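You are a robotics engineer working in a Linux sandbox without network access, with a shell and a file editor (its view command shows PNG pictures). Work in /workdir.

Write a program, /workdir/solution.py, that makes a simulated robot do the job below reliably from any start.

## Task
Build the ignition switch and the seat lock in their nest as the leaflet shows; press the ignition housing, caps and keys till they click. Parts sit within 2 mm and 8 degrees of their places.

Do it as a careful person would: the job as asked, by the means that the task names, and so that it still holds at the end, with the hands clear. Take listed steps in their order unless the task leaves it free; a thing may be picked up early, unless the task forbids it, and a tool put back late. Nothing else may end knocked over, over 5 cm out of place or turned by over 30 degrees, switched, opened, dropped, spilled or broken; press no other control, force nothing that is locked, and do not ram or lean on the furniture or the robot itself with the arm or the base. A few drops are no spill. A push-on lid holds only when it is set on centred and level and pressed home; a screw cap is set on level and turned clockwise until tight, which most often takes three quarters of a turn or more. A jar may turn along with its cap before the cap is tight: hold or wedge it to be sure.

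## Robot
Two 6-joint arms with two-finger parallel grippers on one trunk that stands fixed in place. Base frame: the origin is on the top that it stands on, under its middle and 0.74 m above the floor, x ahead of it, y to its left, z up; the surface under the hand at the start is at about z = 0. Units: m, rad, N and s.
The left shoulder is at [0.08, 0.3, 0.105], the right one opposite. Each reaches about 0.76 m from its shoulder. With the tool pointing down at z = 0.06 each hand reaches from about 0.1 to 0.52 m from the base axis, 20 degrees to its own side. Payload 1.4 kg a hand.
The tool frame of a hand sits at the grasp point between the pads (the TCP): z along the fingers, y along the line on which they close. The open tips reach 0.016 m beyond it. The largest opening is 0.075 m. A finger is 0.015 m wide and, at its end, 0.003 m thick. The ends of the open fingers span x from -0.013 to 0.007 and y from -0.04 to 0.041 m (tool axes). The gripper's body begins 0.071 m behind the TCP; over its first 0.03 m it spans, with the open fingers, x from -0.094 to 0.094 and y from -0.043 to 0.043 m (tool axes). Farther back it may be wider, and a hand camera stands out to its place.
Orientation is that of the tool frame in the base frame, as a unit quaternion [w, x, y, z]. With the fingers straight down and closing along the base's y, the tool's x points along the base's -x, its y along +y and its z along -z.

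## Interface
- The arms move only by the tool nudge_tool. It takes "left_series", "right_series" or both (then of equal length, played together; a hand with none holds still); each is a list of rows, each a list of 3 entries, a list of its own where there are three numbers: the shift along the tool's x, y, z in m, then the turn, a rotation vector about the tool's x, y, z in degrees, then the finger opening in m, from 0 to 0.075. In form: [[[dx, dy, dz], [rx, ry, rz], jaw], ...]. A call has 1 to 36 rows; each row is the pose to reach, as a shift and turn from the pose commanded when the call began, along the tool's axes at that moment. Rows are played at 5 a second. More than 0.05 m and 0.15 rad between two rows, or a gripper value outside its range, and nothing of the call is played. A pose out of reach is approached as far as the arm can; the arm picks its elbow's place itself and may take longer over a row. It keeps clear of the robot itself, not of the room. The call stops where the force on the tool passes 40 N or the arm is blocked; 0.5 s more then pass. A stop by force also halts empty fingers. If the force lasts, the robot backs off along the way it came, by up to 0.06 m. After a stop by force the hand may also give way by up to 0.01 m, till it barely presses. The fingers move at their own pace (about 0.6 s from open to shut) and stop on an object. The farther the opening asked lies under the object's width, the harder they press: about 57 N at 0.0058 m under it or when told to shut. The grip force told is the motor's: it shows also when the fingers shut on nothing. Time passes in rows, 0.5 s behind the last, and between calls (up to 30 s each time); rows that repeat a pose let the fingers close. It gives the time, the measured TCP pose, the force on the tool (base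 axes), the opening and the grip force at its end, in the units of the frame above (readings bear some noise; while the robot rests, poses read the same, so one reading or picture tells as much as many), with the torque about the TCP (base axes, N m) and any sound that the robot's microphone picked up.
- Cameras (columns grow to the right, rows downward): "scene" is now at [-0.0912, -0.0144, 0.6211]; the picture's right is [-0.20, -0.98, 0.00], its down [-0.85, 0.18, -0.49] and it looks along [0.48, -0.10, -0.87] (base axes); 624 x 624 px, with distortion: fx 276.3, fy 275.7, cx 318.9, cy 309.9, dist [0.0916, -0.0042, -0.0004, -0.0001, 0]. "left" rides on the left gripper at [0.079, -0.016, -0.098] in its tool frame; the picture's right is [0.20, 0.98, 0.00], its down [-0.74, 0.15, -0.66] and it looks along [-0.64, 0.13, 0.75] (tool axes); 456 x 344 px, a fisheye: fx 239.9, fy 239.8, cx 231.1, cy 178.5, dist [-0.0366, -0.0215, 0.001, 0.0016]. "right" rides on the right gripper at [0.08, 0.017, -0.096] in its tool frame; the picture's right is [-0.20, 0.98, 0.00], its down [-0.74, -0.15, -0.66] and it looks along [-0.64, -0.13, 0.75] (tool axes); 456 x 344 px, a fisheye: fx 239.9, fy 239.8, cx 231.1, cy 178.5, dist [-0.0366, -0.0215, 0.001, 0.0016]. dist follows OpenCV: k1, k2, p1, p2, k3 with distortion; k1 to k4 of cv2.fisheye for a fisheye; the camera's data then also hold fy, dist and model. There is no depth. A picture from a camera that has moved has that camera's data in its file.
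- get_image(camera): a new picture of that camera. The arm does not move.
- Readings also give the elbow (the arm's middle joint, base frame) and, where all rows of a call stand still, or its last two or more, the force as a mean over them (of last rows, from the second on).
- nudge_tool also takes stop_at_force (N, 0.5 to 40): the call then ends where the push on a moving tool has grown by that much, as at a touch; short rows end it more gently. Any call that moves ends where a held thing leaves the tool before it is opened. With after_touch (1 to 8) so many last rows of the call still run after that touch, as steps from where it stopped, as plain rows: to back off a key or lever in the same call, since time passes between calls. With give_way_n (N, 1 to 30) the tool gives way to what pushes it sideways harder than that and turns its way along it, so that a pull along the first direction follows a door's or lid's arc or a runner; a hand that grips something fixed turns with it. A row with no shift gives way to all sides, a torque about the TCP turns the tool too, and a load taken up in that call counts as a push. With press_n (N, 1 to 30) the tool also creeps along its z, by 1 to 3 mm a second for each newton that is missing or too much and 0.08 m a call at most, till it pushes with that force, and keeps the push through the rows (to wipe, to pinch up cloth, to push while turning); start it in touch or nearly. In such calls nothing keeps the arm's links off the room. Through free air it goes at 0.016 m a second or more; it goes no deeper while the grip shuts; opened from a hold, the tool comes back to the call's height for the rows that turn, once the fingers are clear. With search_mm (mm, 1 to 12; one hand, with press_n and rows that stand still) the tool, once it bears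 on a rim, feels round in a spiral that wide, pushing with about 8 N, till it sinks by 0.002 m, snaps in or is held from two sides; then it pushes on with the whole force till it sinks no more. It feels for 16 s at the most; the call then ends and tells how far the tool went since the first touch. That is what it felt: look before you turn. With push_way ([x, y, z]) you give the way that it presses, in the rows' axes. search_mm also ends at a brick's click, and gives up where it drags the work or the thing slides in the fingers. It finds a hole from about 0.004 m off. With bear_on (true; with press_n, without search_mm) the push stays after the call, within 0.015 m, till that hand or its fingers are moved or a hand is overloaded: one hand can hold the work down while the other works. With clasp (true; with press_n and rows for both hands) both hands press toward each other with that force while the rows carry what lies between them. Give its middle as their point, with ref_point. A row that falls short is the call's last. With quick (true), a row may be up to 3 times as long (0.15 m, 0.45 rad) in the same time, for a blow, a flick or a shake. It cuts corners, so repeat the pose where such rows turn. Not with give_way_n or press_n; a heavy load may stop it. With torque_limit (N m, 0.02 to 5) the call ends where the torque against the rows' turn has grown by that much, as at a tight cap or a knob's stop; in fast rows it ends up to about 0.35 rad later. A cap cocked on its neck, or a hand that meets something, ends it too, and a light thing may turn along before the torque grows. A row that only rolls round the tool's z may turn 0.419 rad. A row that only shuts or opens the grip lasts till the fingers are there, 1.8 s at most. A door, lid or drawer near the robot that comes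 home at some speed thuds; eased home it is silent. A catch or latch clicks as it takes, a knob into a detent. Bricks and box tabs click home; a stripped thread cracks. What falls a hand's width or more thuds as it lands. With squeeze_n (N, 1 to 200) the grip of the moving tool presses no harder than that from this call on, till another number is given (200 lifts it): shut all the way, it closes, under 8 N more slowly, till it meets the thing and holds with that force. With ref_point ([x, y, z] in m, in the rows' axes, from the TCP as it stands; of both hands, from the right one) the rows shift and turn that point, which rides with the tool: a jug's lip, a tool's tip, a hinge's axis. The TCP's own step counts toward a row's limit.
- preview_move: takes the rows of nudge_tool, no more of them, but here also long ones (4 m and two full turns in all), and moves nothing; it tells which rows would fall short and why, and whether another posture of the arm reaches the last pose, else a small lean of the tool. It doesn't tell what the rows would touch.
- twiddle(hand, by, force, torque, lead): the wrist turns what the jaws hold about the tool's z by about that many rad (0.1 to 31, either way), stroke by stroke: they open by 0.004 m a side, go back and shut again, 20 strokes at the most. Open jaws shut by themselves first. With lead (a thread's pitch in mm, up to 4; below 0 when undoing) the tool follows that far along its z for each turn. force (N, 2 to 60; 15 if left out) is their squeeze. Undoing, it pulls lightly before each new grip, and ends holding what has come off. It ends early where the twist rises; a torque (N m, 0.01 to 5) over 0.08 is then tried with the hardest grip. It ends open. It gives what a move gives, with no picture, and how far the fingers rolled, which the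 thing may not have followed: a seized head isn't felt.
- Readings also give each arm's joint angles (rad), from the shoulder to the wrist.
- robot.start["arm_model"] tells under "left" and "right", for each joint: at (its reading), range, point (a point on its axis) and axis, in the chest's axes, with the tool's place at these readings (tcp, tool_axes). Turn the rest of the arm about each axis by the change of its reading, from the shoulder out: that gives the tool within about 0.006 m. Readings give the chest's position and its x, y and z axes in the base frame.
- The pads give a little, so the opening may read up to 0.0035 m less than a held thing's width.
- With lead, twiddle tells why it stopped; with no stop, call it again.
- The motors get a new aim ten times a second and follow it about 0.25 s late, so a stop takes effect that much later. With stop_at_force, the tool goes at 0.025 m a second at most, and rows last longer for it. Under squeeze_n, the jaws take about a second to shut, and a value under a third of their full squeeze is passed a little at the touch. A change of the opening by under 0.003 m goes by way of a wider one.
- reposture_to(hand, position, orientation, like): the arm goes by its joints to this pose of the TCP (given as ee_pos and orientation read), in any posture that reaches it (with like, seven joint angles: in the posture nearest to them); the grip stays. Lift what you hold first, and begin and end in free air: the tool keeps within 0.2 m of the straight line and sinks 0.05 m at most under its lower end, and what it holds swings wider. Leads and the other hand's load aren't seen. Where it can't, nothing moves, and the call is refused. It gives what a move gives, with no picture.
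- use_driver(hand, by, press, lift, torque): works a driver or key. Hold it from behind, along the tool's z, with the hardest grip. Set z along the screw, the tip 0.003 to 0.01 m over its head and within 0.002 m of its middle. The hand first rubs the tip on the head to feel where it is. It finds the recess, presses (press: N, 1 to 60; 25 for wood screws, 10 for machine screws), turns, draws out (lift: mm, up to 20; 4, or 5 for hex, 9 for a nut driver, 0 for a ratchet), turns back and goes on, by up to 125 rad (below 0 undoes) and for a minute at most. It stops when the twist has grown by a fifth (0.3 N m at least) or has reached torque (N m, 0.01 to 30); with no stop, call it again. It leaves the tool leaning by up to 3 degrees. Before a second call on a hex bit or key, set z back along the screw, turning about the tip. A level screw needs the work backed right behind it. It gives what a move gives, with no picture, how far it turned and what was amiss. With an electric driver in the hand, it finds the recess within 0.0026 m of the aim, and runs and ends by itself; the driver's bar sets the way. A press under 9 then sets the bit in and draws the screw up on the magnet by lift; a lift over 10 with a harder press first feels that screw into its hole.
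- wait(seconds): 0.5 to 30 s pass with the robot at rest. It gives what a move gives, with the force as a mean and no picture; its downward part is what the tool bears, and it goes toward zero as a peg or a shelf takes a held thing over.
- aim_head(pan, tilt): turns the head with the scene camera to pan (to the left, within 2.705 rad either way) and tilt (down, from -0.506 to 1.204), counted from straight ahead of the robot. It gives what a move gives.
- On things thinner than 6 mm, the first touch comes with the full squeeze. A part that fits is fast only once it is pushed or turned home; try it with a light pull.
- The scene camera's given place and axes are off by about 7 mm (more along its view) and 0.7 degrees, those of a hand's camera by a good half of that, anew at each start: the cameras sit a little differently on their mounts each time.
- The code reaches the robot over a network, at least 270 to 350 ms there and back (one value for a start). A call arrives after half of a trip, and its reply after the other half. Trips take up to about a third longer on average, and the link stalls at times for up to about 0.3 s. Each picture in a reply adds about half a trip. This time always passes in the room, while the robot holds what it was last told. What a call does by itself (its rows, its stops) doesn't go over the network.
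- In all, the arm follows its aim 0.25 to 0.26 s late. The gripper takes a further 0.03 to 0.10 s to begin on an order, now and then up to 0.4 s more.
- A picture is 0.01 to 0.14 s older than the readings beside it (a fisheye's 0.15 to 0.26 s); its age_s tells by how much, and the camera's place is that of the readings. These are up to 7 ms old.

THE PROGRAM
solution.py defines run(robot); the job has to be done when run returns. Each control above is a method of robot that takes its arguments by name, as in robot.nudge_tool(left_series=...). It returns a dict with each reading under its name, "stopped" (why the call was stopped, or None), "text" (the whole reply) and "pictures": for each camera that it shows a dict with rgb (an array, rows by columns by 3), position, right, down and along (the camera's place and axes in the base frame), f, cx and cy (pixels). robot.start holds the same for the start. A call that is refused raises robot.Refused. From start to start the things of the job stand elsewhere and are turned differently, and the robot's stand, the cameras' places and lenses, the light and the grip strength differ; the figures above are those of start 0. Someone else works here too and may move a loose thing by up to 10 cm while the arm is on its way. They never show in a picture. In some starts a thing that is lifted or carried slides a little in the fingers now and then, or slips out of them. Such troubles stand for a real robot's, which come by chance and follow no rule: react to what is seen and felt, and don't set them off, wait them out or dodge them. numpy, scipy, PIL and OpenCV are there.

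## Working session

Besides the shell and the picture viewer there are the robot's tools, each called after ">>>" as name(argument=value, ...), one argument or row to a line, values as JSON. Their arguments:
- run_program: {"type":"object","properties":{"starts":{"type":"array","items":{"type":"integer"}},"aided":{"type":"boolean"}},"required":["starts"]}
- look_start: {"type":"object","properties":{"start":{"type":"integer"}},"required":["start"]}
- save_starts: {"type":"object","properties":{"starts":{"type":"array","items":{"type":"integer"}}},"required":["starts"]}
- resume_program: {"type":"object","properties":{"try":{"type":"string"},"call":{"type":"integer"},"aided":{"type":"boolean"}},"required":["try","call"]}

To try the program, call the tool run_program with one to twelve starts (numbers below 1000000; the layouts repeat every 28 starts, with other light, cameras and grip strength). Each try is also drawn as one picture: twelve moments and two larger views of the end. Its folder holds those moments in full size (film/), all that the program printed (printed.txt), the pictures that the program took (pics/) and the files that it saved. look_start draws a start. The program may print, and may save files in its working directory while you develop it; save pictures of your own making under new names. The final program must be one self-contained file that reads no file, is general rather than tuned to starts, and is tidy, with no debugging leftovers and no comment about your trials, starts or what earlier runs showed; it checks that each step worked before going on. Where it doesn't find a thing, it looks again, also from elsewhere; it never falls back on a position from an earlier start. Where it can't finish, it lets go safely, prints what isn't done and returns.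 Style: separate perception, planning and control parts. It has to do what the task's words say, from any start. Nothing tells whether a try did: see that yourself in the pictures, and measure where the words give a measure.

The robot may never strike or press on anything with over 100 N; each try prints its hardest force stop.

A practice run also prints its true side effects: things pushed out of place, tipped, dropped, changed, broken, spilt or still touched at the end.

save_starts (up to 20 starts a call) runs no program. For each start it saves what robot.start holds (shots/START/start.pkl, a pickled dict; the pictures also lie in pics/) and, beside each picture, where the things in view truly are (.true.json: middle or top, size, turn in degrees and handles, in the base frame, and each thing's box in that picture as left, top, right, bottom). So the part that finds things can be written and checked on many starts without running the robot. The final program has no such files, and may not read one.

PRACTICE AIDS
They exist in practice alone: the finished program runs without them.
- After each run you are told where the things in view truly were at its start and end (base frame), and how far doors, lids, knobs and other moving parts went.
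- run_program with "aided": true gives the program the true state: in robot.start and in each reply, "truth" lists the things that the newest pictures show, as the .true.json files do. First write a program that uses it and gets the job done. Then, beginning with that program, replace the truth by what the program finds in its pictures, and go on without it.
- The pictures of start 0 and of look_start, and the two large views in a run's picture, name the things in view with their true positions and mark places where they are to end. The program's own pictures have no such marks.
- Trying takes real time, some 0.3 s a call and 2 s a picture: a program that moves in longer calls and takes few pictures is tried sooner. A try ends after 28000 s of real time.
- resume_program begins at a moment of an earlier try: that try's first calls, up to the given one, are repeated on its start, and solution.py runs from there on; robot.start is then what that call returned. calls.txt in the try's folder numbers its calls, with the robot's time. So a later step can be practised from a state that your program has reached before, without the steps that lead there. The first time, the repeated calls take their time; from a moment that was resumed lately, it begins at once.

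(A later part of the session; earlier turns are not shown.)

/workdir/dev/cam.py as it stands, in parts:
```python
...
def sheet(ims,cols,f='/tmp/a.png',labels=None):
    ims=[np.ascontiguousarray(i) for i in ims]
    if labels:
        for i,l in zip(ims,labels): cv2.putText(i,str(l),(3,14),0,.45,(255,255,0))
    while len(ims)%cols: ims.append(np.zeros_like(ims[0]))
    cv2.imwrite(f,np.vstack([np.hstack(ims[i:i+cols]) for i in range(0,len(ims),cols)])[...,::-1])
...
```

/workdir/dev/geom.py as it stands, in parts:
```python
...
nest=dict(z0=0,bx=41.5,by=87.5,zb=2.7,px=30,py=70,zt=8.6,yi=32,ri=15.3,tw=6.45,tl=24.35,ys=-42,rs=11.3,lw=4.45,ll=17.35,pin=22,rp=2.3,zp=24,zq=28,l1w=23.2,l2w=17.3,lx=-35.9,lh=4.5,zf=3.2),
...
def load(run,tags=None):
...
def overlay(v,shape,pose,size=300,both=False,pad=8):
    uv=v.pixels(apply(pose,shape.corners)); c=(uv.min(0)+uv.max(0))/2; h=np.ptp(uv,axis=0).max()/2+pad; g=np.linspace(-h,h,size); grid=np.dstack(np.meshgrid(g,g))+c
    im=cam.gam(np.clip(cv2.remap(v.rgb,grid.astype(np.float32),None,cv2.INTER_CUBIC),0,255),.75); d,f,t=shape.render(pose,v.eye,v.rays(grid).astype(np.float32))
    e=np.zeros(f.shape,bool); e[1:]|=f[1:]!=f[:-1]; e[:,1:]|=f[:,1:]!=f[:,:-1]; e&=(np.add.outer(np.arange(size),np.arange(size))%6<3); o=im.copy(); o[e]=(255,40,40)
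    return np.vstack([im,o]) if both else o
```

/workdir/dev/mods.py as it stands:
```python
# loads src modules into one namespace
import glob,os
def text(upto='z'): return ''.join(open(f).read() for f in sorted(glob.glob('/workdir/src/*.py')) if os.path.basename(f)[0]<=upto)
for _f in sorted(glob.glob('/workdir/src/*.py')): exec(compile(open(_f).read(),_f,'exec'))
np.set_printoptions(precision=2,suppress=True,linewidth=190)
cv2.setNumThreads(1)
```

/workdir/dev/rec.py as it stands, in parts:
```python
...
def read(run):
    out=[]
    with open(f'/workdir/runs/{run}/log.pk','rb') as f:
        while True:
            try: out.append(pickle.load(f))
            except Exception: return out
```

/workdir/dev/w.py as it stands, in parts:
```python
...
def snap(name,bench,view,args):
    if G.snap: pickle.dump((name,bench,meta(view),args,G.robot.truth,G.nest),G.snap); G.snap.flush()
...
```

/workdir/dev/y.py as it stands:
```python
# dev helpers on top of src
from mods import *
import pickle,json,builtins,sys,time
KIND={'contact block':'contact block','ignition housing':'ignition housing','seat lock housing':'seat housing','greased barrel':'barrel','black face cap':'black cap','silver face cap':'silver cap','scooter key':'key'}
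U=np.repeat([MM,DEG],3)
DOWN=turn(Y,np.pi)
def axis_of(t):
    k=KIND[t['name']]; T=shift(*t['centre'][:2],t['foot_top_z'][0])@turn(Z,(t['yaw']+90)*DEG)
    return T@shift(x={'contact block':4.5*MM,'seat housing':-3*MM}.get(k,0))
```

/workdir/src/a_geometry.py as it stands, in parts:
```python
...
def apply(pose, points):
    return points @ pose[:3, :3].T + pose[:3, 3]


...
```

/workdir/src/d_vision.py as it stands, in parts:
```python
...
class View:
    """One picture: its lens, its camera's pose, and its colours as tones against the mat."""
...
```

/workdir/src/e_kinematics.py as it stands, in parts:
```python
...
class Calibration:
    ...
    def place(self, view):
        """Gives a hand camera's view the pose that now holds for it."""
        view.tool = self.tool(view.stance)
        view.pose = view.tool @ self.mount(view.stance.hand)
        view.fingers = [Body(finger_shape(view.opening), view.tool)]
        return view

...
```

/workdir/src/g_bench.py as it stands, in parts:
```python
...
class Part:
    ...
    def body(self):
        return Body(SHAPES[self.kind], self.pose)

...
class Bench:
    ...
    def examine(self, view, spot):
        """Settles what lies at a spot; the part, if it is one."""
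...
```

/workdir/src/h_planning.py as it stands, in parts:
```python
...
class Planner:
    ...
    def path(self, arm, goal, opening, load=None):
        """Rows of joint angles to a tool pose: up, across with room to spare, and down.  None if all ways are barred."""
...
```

```bash
cd /workdir/runs; cut -c1-170 012_start4/dbg.txt
```

```text
survey ['nest', 'leaflet', 'barrel stand', 'key holder'] 0 [[50, -158], [-65, 172], [-162, 42], [70, 160], [-165, -15], [0, 383], [-25, 352], [113, 280], [-245, 115]]
survey ['nest', 'leaflet', 'barrel stand', 'key holder'] 2 [[-245, 115], [50, -158], [-85, 182], [-162, 45], [70, 160], [-165, -15], [0, 383], [-25, 352], [318, -373], [2
  sight nest True 0.87 [-5.7 -5.9  2.8 -1.7 -1.2 -1.4]
  sight nest True 0.85 [-1.3 -0.6 -0.3  0.4 -0.   0.1]
  sight nest True 0.85 [-0.3 -0.3  1.1  0.2  0.2  0.2]
  sight nest True 0.84 [-0.1  1.1  0.5 -0.   0.1  0. ]
  sight nest True 0.88 [ 0.2  0.3  0.4  0.1  0.1 -0. ]
  sight nest True 0.9 [-2.6 15.7 -0.8  4.5  1.4  0.1]
  sight nest True 0.89 [ 0.3  0.6  0.2  0.  -0.1  0.1]
  sight nest True 0.86 [-0.8  1.   0.2  0.1  0.2 -0. ]
  sight nest True 0.89 [-1.1 -0.7  0.3 -0.   0.1 -0. ]
  sight nest True 0.93 [-1.  -0.8 -0.2 -0.2  0.   0. ]
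== contact block call 24 73s
 look at [ 70. 160.] 73s
  examine #27 [ 70. 160.] d 110 seat h 0.71 igniti 0.51 silver 0.40 {err [1.1 1.9 2. ] yaw 1 tilt 0/0}
 look at [ 65. 182.] 84s
  examine #29 [ 65. 182.] d 109 igniti 0.22 black  0.20 contac 0.14 BLANK
  examine #29 [-85. 182.] d 140 contac 0.78 silver 0.69 igniti 0.43 {err [-2.3  7.6 -2.6] yaw 139 tilt 1/0}
 look at [113. 278.] 90s
  examine #31 [113. 278.] d 111 barrel 0.59 contac 0.53 silver 0.17 {err [ 3.3  0.8 -0.6] yaw 70 tilt 1/0}
 look at [110. 292.] 96s
  examine #33 [110. 292.] d 80 seat h 0.23 barrel 0.21 silver 0.12 BLANK
 look at [  0. 383.] 101s
  examine #35 [  0. 383.] d 110 igniti 0.71 seat h 0.49 silver 0.40 {err [3.  2.9 1.5] yaw 1 tilt 0/0}
 look at [285. 458.] 107s
  examine #37 [285. 458.] d 137 seat h 0.24 igniti 0.22 contac 0.21 BLANK
 look at [277. 505.] 113s
  examine #39 [277. 505.] d 180 silver 0.26 barrel 0.20 igniti 0.18 BLANK
  examine #39 [298. 397.] d 216 igniti 0.33 barrel 0.32 seat h 0.32 BLANK
  examine #39 [277. 540.] d 187 seat h 0.28 barrel 0.24 igniti 0.22 BLANK
 look at [348. 385.] 118s
  examine #41 [348. 385.] d 179 seat h 0.15 igniti 0.14 contac 0.11 BLANK
 look at [-162.   45.] 127s
  examine #43 [-162.   45.] d 110 silver 0.83 contac 0.70 seat h 0.59 {err [-2.2  1.1  2.6] yaw 0 tilt 1/0}
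  examine #43 [-165.  -15.] d 164 barrel 0.76 contac 0.49 silver 0.25 {err [-0.9 -1.3  0.1] yaw 22 tilt 0/0}
 look at [-152.   62.] 138s
  examine #45 [-152.   62.] d 111 seat h 0.43 igniti 0.42 contac 0.28 {IS silver cap err [16.8 32.2 10.1] yaw -120 tilt 0/0}
  examine #45 [-245.  115.] d 137 black  0.20 barrel 0.19 silver 0.19 BLANK
 look at [-152.    5.] 146s
  examine #47 [-152.    5.] d 111 contac 0.34 igniti 0.26 silver 0.24 BLANK
 look at [  50. -158.] 152s
  examine #50 [  50. -158.] d 114 black  0.74 silver 0.47 contac 0.32 {err [-0.4 -2.2 -0.9] yaw 7 tilt 0/0}
 look at [  60. -200.] 164s
  examine #52 [  60. -200.] d 114 black  0.27 igniti 0.21 contac 0.19 BLANK
 look at [  65. -230.] 172s
  examine #54 [  65. -230.] d 114 black  0.45 contac 0.19 barrel 0.11 {IS key err [ 21.6  14.2 -21.4] yaw 0 tilt 0/0}
 look at [  65. -140.] 177s
  examine #56 [  65. -140.] d 114 silver 0.15 BLANK
 look at [ 318. -373.] 186s
  examine #58 [ 318. -373.] d 184 barrel 0.31 seat h 0.26 black  0.25 BLANK
  examine #58 [ 288. -525.] d 260 barrel 0.31 seat h 0.27 contac 0.21 BLANK
  examine #60 [-73. 189.] d 86 contac 0.95 silver 0.72 igniti 0.35 {err [ 0.7  2.3 -1.1] yaw -4 tilt 1/0}
  examine #63 [-70. 183.] d 82 contac 0.93 silver 0.70 barrel 0.32 {err [-3.1  7.6 -1. ] yaw 171 tilt 1/0}
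 look at [-55. 170.] 220s
  examine #65 [-55. 170.] d 110 igniti 0.25 barrel 0.25 seat h 0.19 BLANK
  examine #67 [-74. 189.] d 80 contac 0.80 silver 0.67 igniti 0.31 {err [-1.4  7.3 -2.1] yaw 129 tilt 1/0}
  examine #70 [-72. 188.] d 85 contac 0.85 silver 0.72 barrel 0.39 {err [-1.   9.  -0.9] yaw 138 tilt 0/0}
 grip right cost 0.4 lean 0  251s
  pinpoint #74 True 0.82 {err [-1.8  9.3 -0.3] yaw 140 tilt 1/0}
!! contact block: the grip on the contact block has the wrong width; trying again
  examine #81 [-73. 190.] d 62 contac 0.93 silver 0.70 igniti 0.29 {err [ 0.5 -1.3 -1.5] yaw -6 tilt 1/0}
 look at [-50. 202.] 283s
  examine #83 [-50. 202.] d 110 black  0.41 igniti 0.30 barrel 0.21 BLANK
  examine #85 [-73. 187.] d 81 contac 0.94 silver 0.70 barrel 0.31 {err [ 1.3 -0.5 -1.8] yaw -10 tilt 0/0}
 grip left cost 0.7 lean 0  299s
  pinpoint #88 True 0.92 {err [ 2.4 -0.3 -1.3] yaw -1 tilt 1/0}
  pinpoint #91 True 0.95 {err [ 2.3  0.  -1.5] yaw 0 tilt 1/0}
  opening 37.8
  in hand #95 [0.91, 0.91] [-0.1  0.5 -0.4 -0.1 -0.2 -0.3] {err [ 3.1  0.7 -1. ] yaw 1 tilt 1/0}
  sight nest True 0.77 [ 0.6 -0.3  0.3 -0.  -0.   0.1]
  in hand #97 [0.96, 0.96] [-0.1 -0.1  0.2  0.4  0.3  1.1] {err [ 0.4 -0.7 -1.3] yaw -1 tilt 1/0}
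  sight nest True 0.72 [ 0.4  0.7 -0.2  0.2 -0.1  0.1]
  in hand #101 [0.91, 0.91] [-0.5  0.1  0.4  0.3 -0.7  0.4] {err [ 0.6 -0.6 -1.3] yaw -1 tilt 1/1}
 aligned [-0.  -0.8  8.1 -1.   0.4 -0.3] 331s
  lowered False [ 0.3 -1.2  2.8 -0.3 -0.4  0.3]
  [103 352s]  {'the left tool went since the first touch': [-0.0005, 0.0002, 0.0006]}
 inserted True [ 1.2 -0.7  0.9 -1.  -2.1  0.9] 353s
  sight nest True 0.77 [-0.1 -0.6  0.1 -0.3  0.1  0. ]
  in nest #107 0.91 vis 1.00 [-0.4  0.1  0.2  1.4 -0.   0.3] {err [ 0.1 -0.2 -0.3] yaw 0 tilt 1/0}
== ignition housing call 107 356s
  examine #109 [-10. 375.] d 81 igniti 0.69 seat h 0.52 silver 0.39 {err [1.9 3.1 1.2] yaw -1 tilt 0/0}
 grip left cost 0.4 lean 0  364s
  pinpoint #113 True 0.74 {err [2.  4.2 0.4] yaw -1 tilt 1/0}
  opening 27.0
  in hand #117 [0.71, 0.66] [-0.2  0.2  0.6 -0.1 -0.5 -0.1] {err [1.2 3.6 0.1] yaw -2 tilt 1/0}
  sight nest True 0.73 [ 1.2  0.7  0.3 -0.1  0.1  0.1]
  in hand #119 [0.94, 0.34] [-0.1 -0.   0.2 -0.   0.5 -1.1] {err [ 0.3  0.1 -0.5] yaw 0 tilt 1/0}
  sight nest True 0.73 [-0.4  0.2 -0.1 -0.1  0.4 -0. ]
  in hand #123 [0.89, 0.65] [ 0.   0.1  0.1 -0.6  0.5 -0.9] {err [ 0.2 -0.6 -1. ] yaw 1 tilt 1/0}
  sight nest True 0.72 [-0.1  0.   0.1  0.   0.2 -0. ]
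  in hand #127 [0.96, 0.72] [ 0.2  0.1 -0.2 -0.7  0.3 -0.8] {err [ 0.1 -1.1 -0.3] yaw 2 tilt 1/1}
 aligned [ 0.3  0.9 13.2  0.1 -0.8  0.8] 400s
  [128 405s] stopped in row 2 (left hand): it sank and bears again, or is held from two sides; the commanded pose is now the measured one {'the left tool went since the f
 inserted True [ 0.7  0.1 -0.3 -0.6 -1.2  0.8] 406s
  sight nest True 0.77 [0.4 0.7 0.  0.  0.  0. ]
  in nest #132 0.80 vis 1.00 [ 0.4 -0.1 -0.1 -0.7 -0.1 -1.3] {err [ 0.4  0.1 -0.6] yaw -0 tilt 1/0}
== seat lock housing call 132 409s
  examine #134 [ 59. 157.] d 82 seat h 0.75 silver 0.35 barrel 0.19 {err [0.8 1.7 1.6] yaw -0 tilt 0/0}
 grip left cost 0.4 lean 0  414s
  pinpoint #138 True 0.72 {err [0.6 1.  0.7] yaw -0 tilt 1/0}
  opening 20.3
  in hand #142 [0.81, 0.8] [-0.6  0.1  0.3 -0.2 -1.2  0.9] {err [-0.4  0.8  1.6] yaw -1 tilt 0/0}
  sight nest True 0.78 [-0.6 -1.  -0.  -0.3  0.4 -0.1]
  in hand #144 [0.77, 0.77] [ 0.   0.  -0.4  0.1 -0.3  0.7] {err [-0.  -0.3  0.4] yaw -2 tilt 1/1}
  sight nest True 0.76 [-0.1 -0.2  0.5 -0.2  0.3 -0.2]
  in hand #148 [0.76, 0.72] [-0.2 -0.   0.2 -0.2 -0.7  0.4] {err [0.2 0.2 0.9] yaw -2 tilt 1/1}
 aligned [-0.7 -0.7  8.4  0.4 -0.5 -0.5] 440s
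  lowered True [ 0.9 -0.2  1.   0.1 -0.2  0.2]
 inserted True [ 0.9 -0.2  1.   0.1 -0.2  0.2] 443s
  sight nest True 0.78 [-0.2  0.1  0.1 -0.4  0.4 -0.2]
  in nest #152 0.73 vis 1.00 [ 0.3 -0.3  0.4 -0.5 -1.1  3.3] {err [ 0.1  0.  -0.1] yaw 1 tilt 1/0}
== ignition barrel call 152 447s
  examine #154 [-165.  -19.] d 82 barrel 0.82 silver 0.19 black  0.11 {err [-0.4  0.4  0.2] yaw 15 tilt 1/0}
 grip left cost 0.6 lean 1  453s
  pinpoint #158 True 0.85 {err [-1.9 -0.1 -0.1] yaw 6 tilt 1/0}
  pinpoint #160 True 0.89 {err [-1.9 -0.3 -0.1] yaw 3 tilt 1/0}
  opening 13.3
  in hand #164 [0.85, 0.85] [-0.6  0.2 -0.6  1.3 -1.1  1. ] {err [ 0.  -0.6  0.2] yaw 2 tilt 2/1}
  sight nest True 0.72 [-1.4 -0.3 -0.   0.2  0.2 -0.2]
  in hand #166 [0.88, 0.88] [-0.8  0.1  0.9 -0.2 -0.6  0.6] {err [-0.2 -0.9 -1. ] yaw 1 tilt 1/1}
  sight nest True 0.72 [ 0.1 -0.3 -0.3  0.1  0.5  0. ]
  in hand #170 [0.86, 0.86] [-0.  -0.   0.1  0.2  0.2  1.5] {err [ 0.6 -1.2 -0.8] yaw -0 tilt 0/2}
  sight nest True 0.74 [ 0.3 -0.2  0.3  0.2  0.3  0.1]
  in hand #174 [0.93, 0.96] [-0.1  0.1  0.2 -0.3  0.8 -1. ] {err [ 0.9 -0.8 -0.3] yaw 1 tilt 1/2}
  sight nest True 0.74 [0.1 0.  0.1 0.2 0.2 0.1]
  in hand #176 [0.94, 0.94] [-0.2  0.1  0.3  0.1  0.1 -0.9] {err [ 1.1 -0.4 -1.5] yaw 2 tilt 0/1}
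 aligned [ 0.1 -0.4 25.5 -0.   0.   1. ] 493s
  lowered True [ 1.4 -0.4 -0.9 -0.3 -0.3  0.1]
 inserted True [ 1.4 -0.4 -0.9 -0.3 -0.3  0.1] 498s
  sight nest True 0.72 [ 0.9  0.6 -0.1  0.3 -0.   0.1]
  in nest #181 0.97 vis 1.00 [-0.1  2.   1.4  0.5  0.2 -1.6] {err [-0.   0.9  1.4] yaw -1 tilt 1/0}
== seat lock barrel call 181 501s
  examine #183 [102. 269.] d 99 barrel 0.60 silver 0.25 {err [2.6 0.5 1.2] yaw 74 tilt 0/0}
 grip left cost 0.8 lean 10  506s
  pinpoint #186 True 0.67 {err [3.5 1.2 0.8] yaw -3 tilt 0/0}
  pinpoint #189 True 0.95 {err [2.4 2.6 2.5] yaw -1 tilt 1/0}
  pinpoint #192 True 0.97 {err [2.4 3.3 3.2] yaw -1 tilt 1/0}
  opening 13.3
  in hand #196 [0.9, 0.91] [-0.5  0.2  0.6 -1.2 -0.8  4.6] {err [2.2 3.  2. ] yaw -5 tilt 3/2}
  sight nest True 0.77 [ 1.   0.7  0.5 -0.2 -0.3  0.1]
  in hand #198 [0.8, 0.81] [-0.8  0.2  1.  -0.2  0.7 -3.7] {err [1.5 0.1 0.1] yaw -1 tilt 1/2}
  sight nest True 0.77 [-0.5  0.1  0.4  0.1  0.  -0.1]
  in hand #202 [0.78, 0.78] [-0.6  0.2  0.7 -0.5 -0.7 -0. ] {err [ 1.1 -0.7 -1. ] yaw -2 tilt 1/1}
  sight nest True 0.77 [-0.6 -0.1  0.4  0.   0.  -0. ]
  in hand #206 [0.85, 0.86] [-0.3 -0.1  0.3  0.5 -0.4  0.4] {err [ 1.5 -0.3 -1.9] yaw -2 tilt 1/0}
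  sight nest True 0.76 [-0.1 -0.3  0.2  0.1 -0.1 -0.1]
  in hand #210 [0.81, 0.81] [-0.1  0.1  0.1 -0.2  0.5  0.4] {err [ 2.1 -0.7 -1.6] yaw -2 tilt 1/1}
  sight nest True 0.77 [-0.2  0.1  0.2  0.1 -0.1 -0.1]
  in hand #214 [0.83, 0.83] [-0.   0.   0.1  0.2  0.3 -1.3] {err [ 1.3 -0.5 -1.3] yaw -2 tilt 1/1}
 aligned [ 0.   0.4 25.7 -0.1  0.7  1.3] 564s
  lowered True [ 1.8 -1.4  0.6 -0.3 -0.   0.1]
 inserted True [ 1.8 -1.4  0.6 -0.3 -0.   0.1] 569s
  sight nest True 0.77 [ 0.1 -0.1 -0.2 -0.2 -0.  -0. ]
  in nest #219 0.97 vis 1.00 [-0.3 -0.6  0.8 -0.4 -0.3  2.6] {err [-0.4 -0.5  0.8] yaw 2 tilt 1/0}
== black cap call 219 572s
  examine #222 [  45. -156.] d 84 black  0.68 silver 0.43 {err [ 0.9 -2.5 -0.7] yaw 7 tilt 0/0}
 grip right cost 0.7 lean 0  584s
  pinpoint #226 True 0.81 {err [-0.3 -2.  -0.8] yaw 7 tilt 0/0}
  opening 26.8
  in hand #230 [0.89, 0.89] [-0.1 -0.2 -1.2  0.6 -0.1 -0. ] {err [ 0.2 -1.3 -0.3] yaw 7 tilt 0/0}
  sight nest True 0.82 [-0.2  0.2  0.4  0.1  0.  -0. ]
  in hand #232 [0.98, 0.97] [ 0.2  0.  -0.2  0.2  0.1  0. ] {err [-0.1  0.2 -0.1] yaw -7 tilt 0/0}
  sight nest True 0.81 [ 0.3 -0.6 -0.6 -0.2  0.4 -0.1]
  in hand #236 [0.98, 0.98] [ 0.4  0.1 -0.5  0.3  0.2  0. ] {err [0.4 0.1 0.7] yaw 7 tilt 0/0}
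  sight nest True 0.81 [ 0.1 -0.  -0.2 -0.2  0.3 -0.2]
  in hand #240 [0.99, 0.99] [-0.8 -0.2  0.4 -0.5  1.9  0. ] {err [1.1 0.2 0.4] yaw 7 tilt 2/1}
  sight nest True 0.81 [ 0.2  0.2  0.  -0.1  0.2 -0. ]
  in hand #244 [0.98, 0.98] [ 0.3  0.   0.   0.1 -1.5 -0. ] {err [0.5 0.3 0.2] yaw 7 tilt 1/2}
 aligned [ 0.3 -0.8 15.2  0.4 -1.4  0.3] 623s
  [245 631s] stopped in row 2 (right hand): it sank and bears again, or is held from two sides; the commanded pose is now the measured one {'the right tool went since the
 inserted True [-0.5 -0.7  0.7  1.  -1.4  0.3] 632s
  sight nest True 0.81 [ 0.7  1.   0.1 -0.  -0.  -0.1]
  in nest #249 0.96 vis 1.00 [ 0.6  0.4 -0.4 -0.4 -0.9  0. ] {err [ 0.5  0.4 -0.4] yaw -7 tilt 1/0}
== silver cap call 249 635s
  examine #251 [-165.   44.] d 86 silver 0.55 {err [-1.7 -0.3  1.9] yaw -0 tilt 0/0}
 grip right cost 0.7 lean 0  640s
  pinpoint #254 True 0.6 {err [-2.1  0.6  0.6] yaw -0 tilt 1/0}
  opening 23.2
  in hand #258 [0.58, 0.58] [-0.2  0.2 -0.5  0.5  0.   0. ] {err [-1.9  0.3  1.6] yaw -0 tilt 1/0}
  sight nest True 0.76 [-0.2 -0.1 -0.1 -0.3  0.4 -0.1]
  in hand #260 [0.64, 0.63] [-0.9 -0.2  1.   0.2 -1.  -0. ] {err [-0.2 -0.1  0.2] yaw -0 tilt 1/1}
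  sight nest True 0.77 [ 0.2 -0.4  0.2 -0.2  0.7 -0.1]
  in hand #264 [0.65, 0.65] [ 0.1 -0.1  0.   0.3  0.4  0. ] {err [ 0.5 -0.1  0.5] yaw 0 tilt 1/2}
  sight nest True 0.78 [-0.2 -0.6  0.3 -0.4  0.4 -0. ]
  in hand #266 [0.69, 0.7] [-0.3 -0.1  0.4  0.1 -0.2 -0. ] {err [ 0.2 -0.4 -0.4] yaw 0 tilt 0/2}
 aligned [ 0.1  0.7 14.1  0.1 -0.1  0. ] 666s
  [267 674s] stopped in row 2 (right hand): it sank and bears again, or is held from two sides; the commanded pose is now the measured one {'the right tool went since the
 inserted True [ 1.2  0.3 -0.1  0.7 -0.4  0.1] 675s
  sight nest True 0.78 [-0.  -0.2  0.6 -0.   0.4  0.1]
  in nest #271 0.69 vis 1.00 [ 0.2 -0.8  2.   0.1 -2.4 -0. ] {err [-0.1 -0.8  2.5] yaw -0 tilt 2/0}
== ignition key call 271 678s
  sight key holder True 0.68 [ 0.2  0.5  0.2  0.4 -0.4  0.1]
  pinpoint #273 True 0.83 {err [-0.8 -0.3  0.1] yaw 0 tilt 2/0}
 grip right cost 0.3 lean 2  683s
  sight key holder True 0.7 [ 0.1 -0.2  0.5  0.1 -0.5 -0. ]
  pinpoint #277 True 0.82 {err [-0.7 -0.4  0.2] yaw 1 tilt 3/0}
  opening 5.9
  in hand #281 [0.94, 0.9] [ 0.2 -0.3 -0.4  0.7  0.3  1.8] {err [-0.4 -1.1  1.1] yaw -1 tilt 3/2}
  sight nest True 0.73 [ 0.3 -0.3  0.1  0.2  0.3 -0.1]
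  in hand #283 [0.86, 0.89] [-0.1  0.1  0.1 -0.7 -2.4 -1. ] {err [ 0.2 -0.1  0.6] yaw -1 tilt 2/1}
  sight nest True 0.72 [-0.1 -0.2  0.4  0.3  0.2 -0. ]
  in hand #285 [0.92, 0.9] [ 0.  -0.   0.1 -0.2  0.  -0.5] {err [ 0.7 -0.1  1.3] yaw -1 tilt 0/1}
  sight nest True 0.72 [-0.4 -0.1 -0.2  0.1  0.3 -0. ]
  in hand #289 [0.9, 0.59] [-0.3  0.   0.   0.2 -1.2  0.4] {err [ 0.6 -0.3  0.7] yaw -1 tilt 1/1}
  sight nest True 0.72 [-0.2  0.1  0.5  0.2  0.4  0. ]
  in hand #293 [0.87, 0.65] [ 0.1 -0.   0.2  0.4 -0.6  0.5] {err [ 0.9 -0.3  0.4] yaw -1 tilt 1/2}
 aligned [-0.8 -0.6 31.1 -0.5 -0.6 -0.4] 718s
  [294 724s] stopped in row 2 (right hand): it sank and bears again, or is held from two sides; the commanded pose is now the measured one {'the right tool went since the
 inserted True [ 0.2  0.2  0.5  0.5 -1.6 -0.4] 725s
  sight nest True 0.72 [-0.7  0.7 -0.3  0.1  0.3  0.2]
  in nest #298 0.87 vis 1.00 [-0.3  0.3  1.7 -0.2 -1.1  2.6] {err [0.2 0.4 1. ] yaw 2 tilt 1/1}
== seat lock key call 298 728s
  sight key holder True 0.76 [ 0.1  0.9 -0.  -0.4 -0.1  0. ]
  pinpoint #300 True 0.85 {err [-0.9 -0.6  0. ] yaw 0 tilt 3/0}
 grip right cost 0.3 lean 3  734s
  sight key holder True 0.76 [-0.7 -1.3  0.1 -0.3  0.1 -0.3]
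  pinpoint #304 True 0.82 {err [-0.9 -0.4  0.2] yaw 1 tilt 4/0}
  opening 5.6
  in hand #308 [0.86, 0.92] [-2.4 -0.2  3.6 -0.  -4.2 -3.8] {err [ 2.1 -0.5 -2.8] yaw 3 tilt 3/3}
  sight nest True 0.78 [-0.6  0.2 -0.1 -0.1  0.6  0.1]
  in hand #310 [0.96, 0.97] [-0.1 -0.3  0.   0.5 -0.3  1.1] {err [ 2.8 -0.2 -4.2] yaw 2 tilt 1/2}
  sight nest True 0.75 [-0.2 -0.2 -0.1 -0.1  0.3 -0.1]
  in hand #314 [0.73, 0.75] [-0.2  0.2  0.  -0.4  0.9 -0.8] {err [ 2.3 -0.3 -4. ] yaw 4 tilt 1/2}
 aligned [-0.1  0.9 30.7  0.6  1.   0.9] 758s
  [315 765s] stopped in row 2 (right hand): it sank and bears again, or is held from two sides; the commanded pose is now the measured one {'the right tool went since the
 inserted True [ 0.5  1.1 -3.2  1.1  0.7  0.7] 766s
  sight nest True 0.77 [-1.   0.2  0.3 -0.1  0.5  0.1]
  in nest #319 0.79 vis 1.00 [-0.2 -0.3  1.5 -0.4 -0.4  1.6] {err [ 0.6 -0.1  0.8] yaw 5 tilt 1/2}
END 776s
```

```bash
cd /workdir/runs; grep -v "sight\|examine" 012_start12/dbg.txt | cut -c1-330 | head -12; grep -B3 -m2 "out of reach" 012_start0/dbg.txt | cut -c1-400; grep -A28 "== seat" 012_start20/dbg.txt | cut -c1-200
```

```text
survey ['nest', 'leaflet', 'barrel stand', 'key holder'] 0 [[145, 52], [125, 120], [90, -95], [-10, 157], [-62, -3], [30, -160], [68, 360], [-80, 320], [35, 342], [-190, 62], [60, -198]]
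survey ['nest', 'leaflet', 'barrel stand', 'key holder'] 2 [[-80, 320], [-190, 62], [145, 52], [125, 120], [90, -95], [-13, 157], [27, -160], [-62, -3], [68, 360], [35, 342], [300, -375], [290, 390], [388, -375], [282, -522], [272, 500], [282, -472]]
== contact block call 24 75s
 look at [-62.  -3.] 75s
 look at [  27. -160.] 79s
 look at [  57. -198.] 88s
 look at [  45. -145.] 95s
 look at [  65. -250.] 103s
 look at [ 300. -375.] 112s
 look at [145.  52.] 120s
 look at [ 93. -73.] 132s
 look at [125. 120.] 139s
== ignition housing call 121 341s
  examine #123 [-118.  320.] d 96 igniti 0.68 silver 0.49 seat h 0.49 {err [4.8 1.9 0.5] yaw 80 tilt 1/0}
 look at [-142.  312.] 348s
  [124 356s]  {'left hand out of reach, approached as far as the arm can': "row 17 (row 17: the arm would meet the robot's body; short by 0.004 m and 0.0 rad)"}
!! ignition housing: the left arm fell short; trying again
 look at [-142.  312.] 357s
  [126 359s]  {'left hand out of reach, approached as far as the arm can': "row 2 (row 2: the arm would meet the robot's body; short by 0.01 m and 0.0 rad)"}
== seat lock housing call 113 307s
  examine #115 [-15. 163.] d 80 seat h 0.63 silver 0.36 black  0.13 {err [-2.  -2.   0.1] yaw -95 tilt 0/0}
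 look at [ -5. 190.] 312s
  examine #117 [ -5. 190.] d 107 seat h 0.03 BLANK
  examine #119 [-14. 165.] d 79 seat h 0.67 silver 0.38 barrel 0.11 {err [-2.3 -2.9  0.5] yaw -94 tilt 0/0}
 grip left cost 0.5 lean 0  319s
  pinpoint #123 True 0.6 {err [-2.3 -2.9 -0.5] yaw -96 tilt 1/0}
  opening 20.8
  in hand #127 [0.58, 0.57] [-2.2  0.2  1.1 -0.3  0.1 -2.7] {err [-1.6 -3.7 -1.6] yaw -92 tilt 0/1}
  sight nest True 0.77 [-0.1 -0.8  0.3 -0.3 -0.2 -0.3]
  in hand #129 [0.64, 0.68] [ 0.2  0.  -0.6 -0.1 -0.1 -0.5] {err [ 3.2 -2.5 -0.1] yaw -92 tilt 1/1}
  sight nest True 0.76 [-0.1 -0.   0.6 -0.2 -0.1 -0.1]
  in hand #133 [0.76, 0.7] [-0.1 -0.2  0.1  0.1 -0.3 -1. ] {err [ 3.1 -3.2  0.1] yaw -91 tilt 0/1}
 aligned [ 0.2 -0.2  7.6  0.  -0.2  0.9] 345s
  lowered False [ 0.3 -0.3  5.6 -0.5  0.2  0.3]
  [135 366s]  {'the left tool went since the first touch': [-0.0002, 0.0, 0.0004]}
 inserted False [-0.4 -2.1  6.1 -2.1  0.4 -0.6] 367s
!! seat lock housing: the seat lock housing does not go home; trying again
  sight nest True 0.77 [-0.3 -0.2  0.2 -0.1 -0.3 -0.2]
  in hand #139 [0.63, 0.66] [ 0.1  0.1 -0.1 -0.3 -0.  -2.1] {err [ 2.6 -2.7  0. ] yaw -89 tilt 1/1}
  sight nest True 0.76 [-0.1 -0.1  0.4 -0.3 -0.2 -0. ]
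  in hand #143 [0.75, 0.78] [-0.  -0.1 -0.1  0.3 -0.2 -0.5] {err [ 3.  -2.8  0.2] yaw -88 tilt 0/1}
 aligned [ 1.1  0.2  7.7  0.  -0.4  0.4] 377s
  lowered False [ 1.6 -0.5  5.2 -0.4 -0.1  0.1]
  [145 398s]  {'the left tool went since the first touch': [-0.0002, 0.0001, 0.0005]}
 inserted False [ 0.1 -1.6  5.8 -2.2  0.3 -0.5] 399s
!! seat lock housing: the seat lock housing does not go home; trying again
  sight nest True 0.78 [-0.  -0.2  0.1  0.  -0.4 -0.1]
  in hand #149 [0.68, 0.73] [ 0.3  0.2 -0.3 -0.4  0.2 -8.2] {err [ 2.3 -2.8  0.6] yaw -80 tilt 1/1}
```

```bash
cd /workdir/dev; cat > snaps.py <<'E'
from y import *
import rec,cam,glob,os
from geom import overlay
def snaps(run,names=None):
    L=rec.read(run)
    off=0
    with open(f'/workdir/runs/{run}/snap.pk','rb') as f:
        while True:
            try: name,bench,m,args,truth,nest=pickle.load(f)
            except Exception: return
            if names and name not in names: continue
            v=View(L[m['n']-off][2]['pictures'][m['stance'].hand]); v.__dict__.update(m); bench.calibration.place(v); v.run=run
            v.truth=[(KIND[t['name']],nest@axis_of(t),t['tilt'],apply(nest,np.array(t['centre']))) for t in (truth or []) if t['name'] in KIND]
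            yield name,bench,v,args
def runs(pat): return sorted(os.path.basename(r) for r in glob.glob('/workdir/runs/'+pat) if os.path.exists(r+'/snap.pk'))
E
cat > q1.py <<'E'
from snaps import *
ims=[]
for run,ns in (('012_start4',(29,60,63,67,70)),('012_start20',(115,119)),('012_start0',(123,))):
    for name,b,v,a in snaps(run,['examine']):
        if v.n in ns:
            p=b.examine(v,a[0])
            if p: ims.append(overlay(v,p.body.shape,p.pose,230,True,pad=16))
cam.sheet(ims,8)
E
OMP_NUM_THREADS=1 python q1.py
```

```text
(no output)
```

View /tmp/a.png

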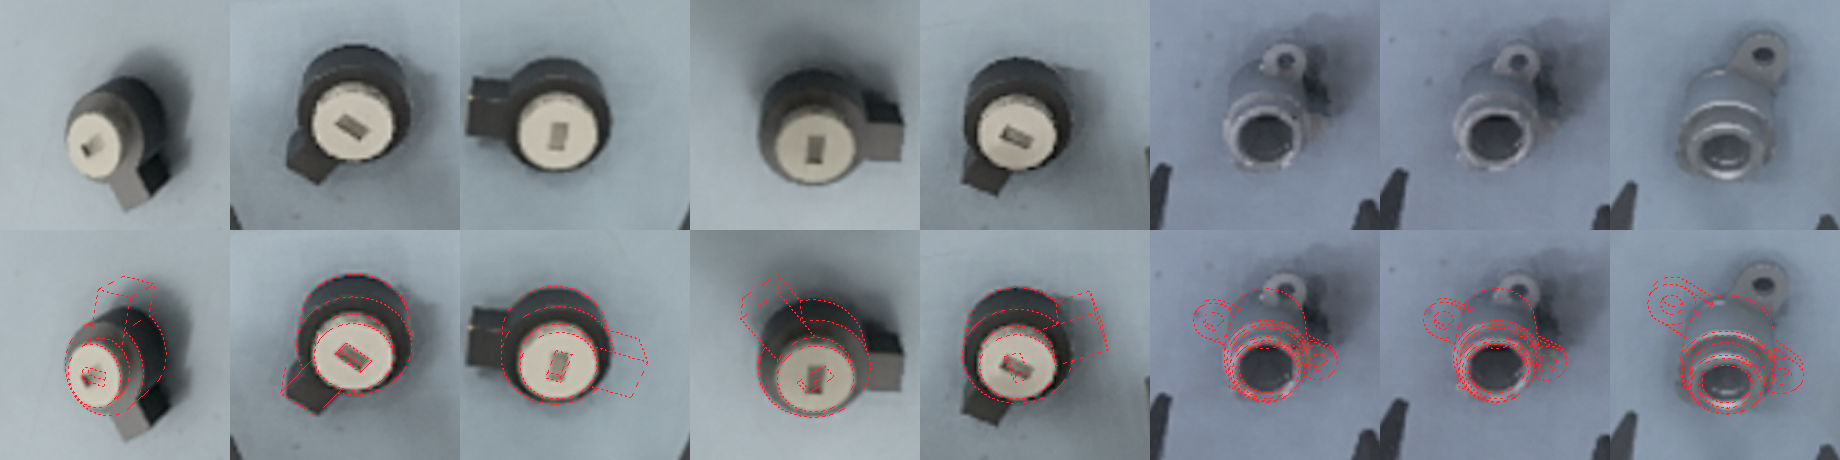

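```bash
cd /workdir; ls; wc -l src/*.py; ls dev; ls runs | tail
```

```text
dev
pics
runs
shots
solution.py
src
start0
   116 src/a_geometry.py
   158 src/b_shapes.py
    96 src/c_models.py
   247 src/d_vision.py
   235 src/e_kinematics.py
   107 src/f_survey.py
   352 src/g_bench.py
   311 src/h_planning.py
   184 src/i_control.py
   297 src/j_job.py
  2103 total
__pycache__
a1.py
ba.py
cam.py
core0.py
ed.py
feas.py
geom.json
geom.py
k0.py
k4.py
k5.py
kin1.py
kin2.py
kin3.py
lay.py
lib.py
mods.py
mounts.pkl
n1.py
nestba.py
nestfit.py
nestfits.pkl
nestfits2.pkl
old.py
p1.py
p2.py
p3.py
p4.py
p5.py
p6.py
plot.py
q1.py
rec.py
s1.py
s2.py
s3.py
s4.py
sc.py
show.py
snaps.py
src_ctx3
t1.py
t2.py
t3.py
t4.py
t5.py
t6.py
t7.py
t8.py
v1.py
v2.py
v3.py
w.py
x.py
y.py
010_start3
010_start8
011_start15
011_start24
011_start4
011_start7
012_start0
012_start12
012_start20
012_start4
```

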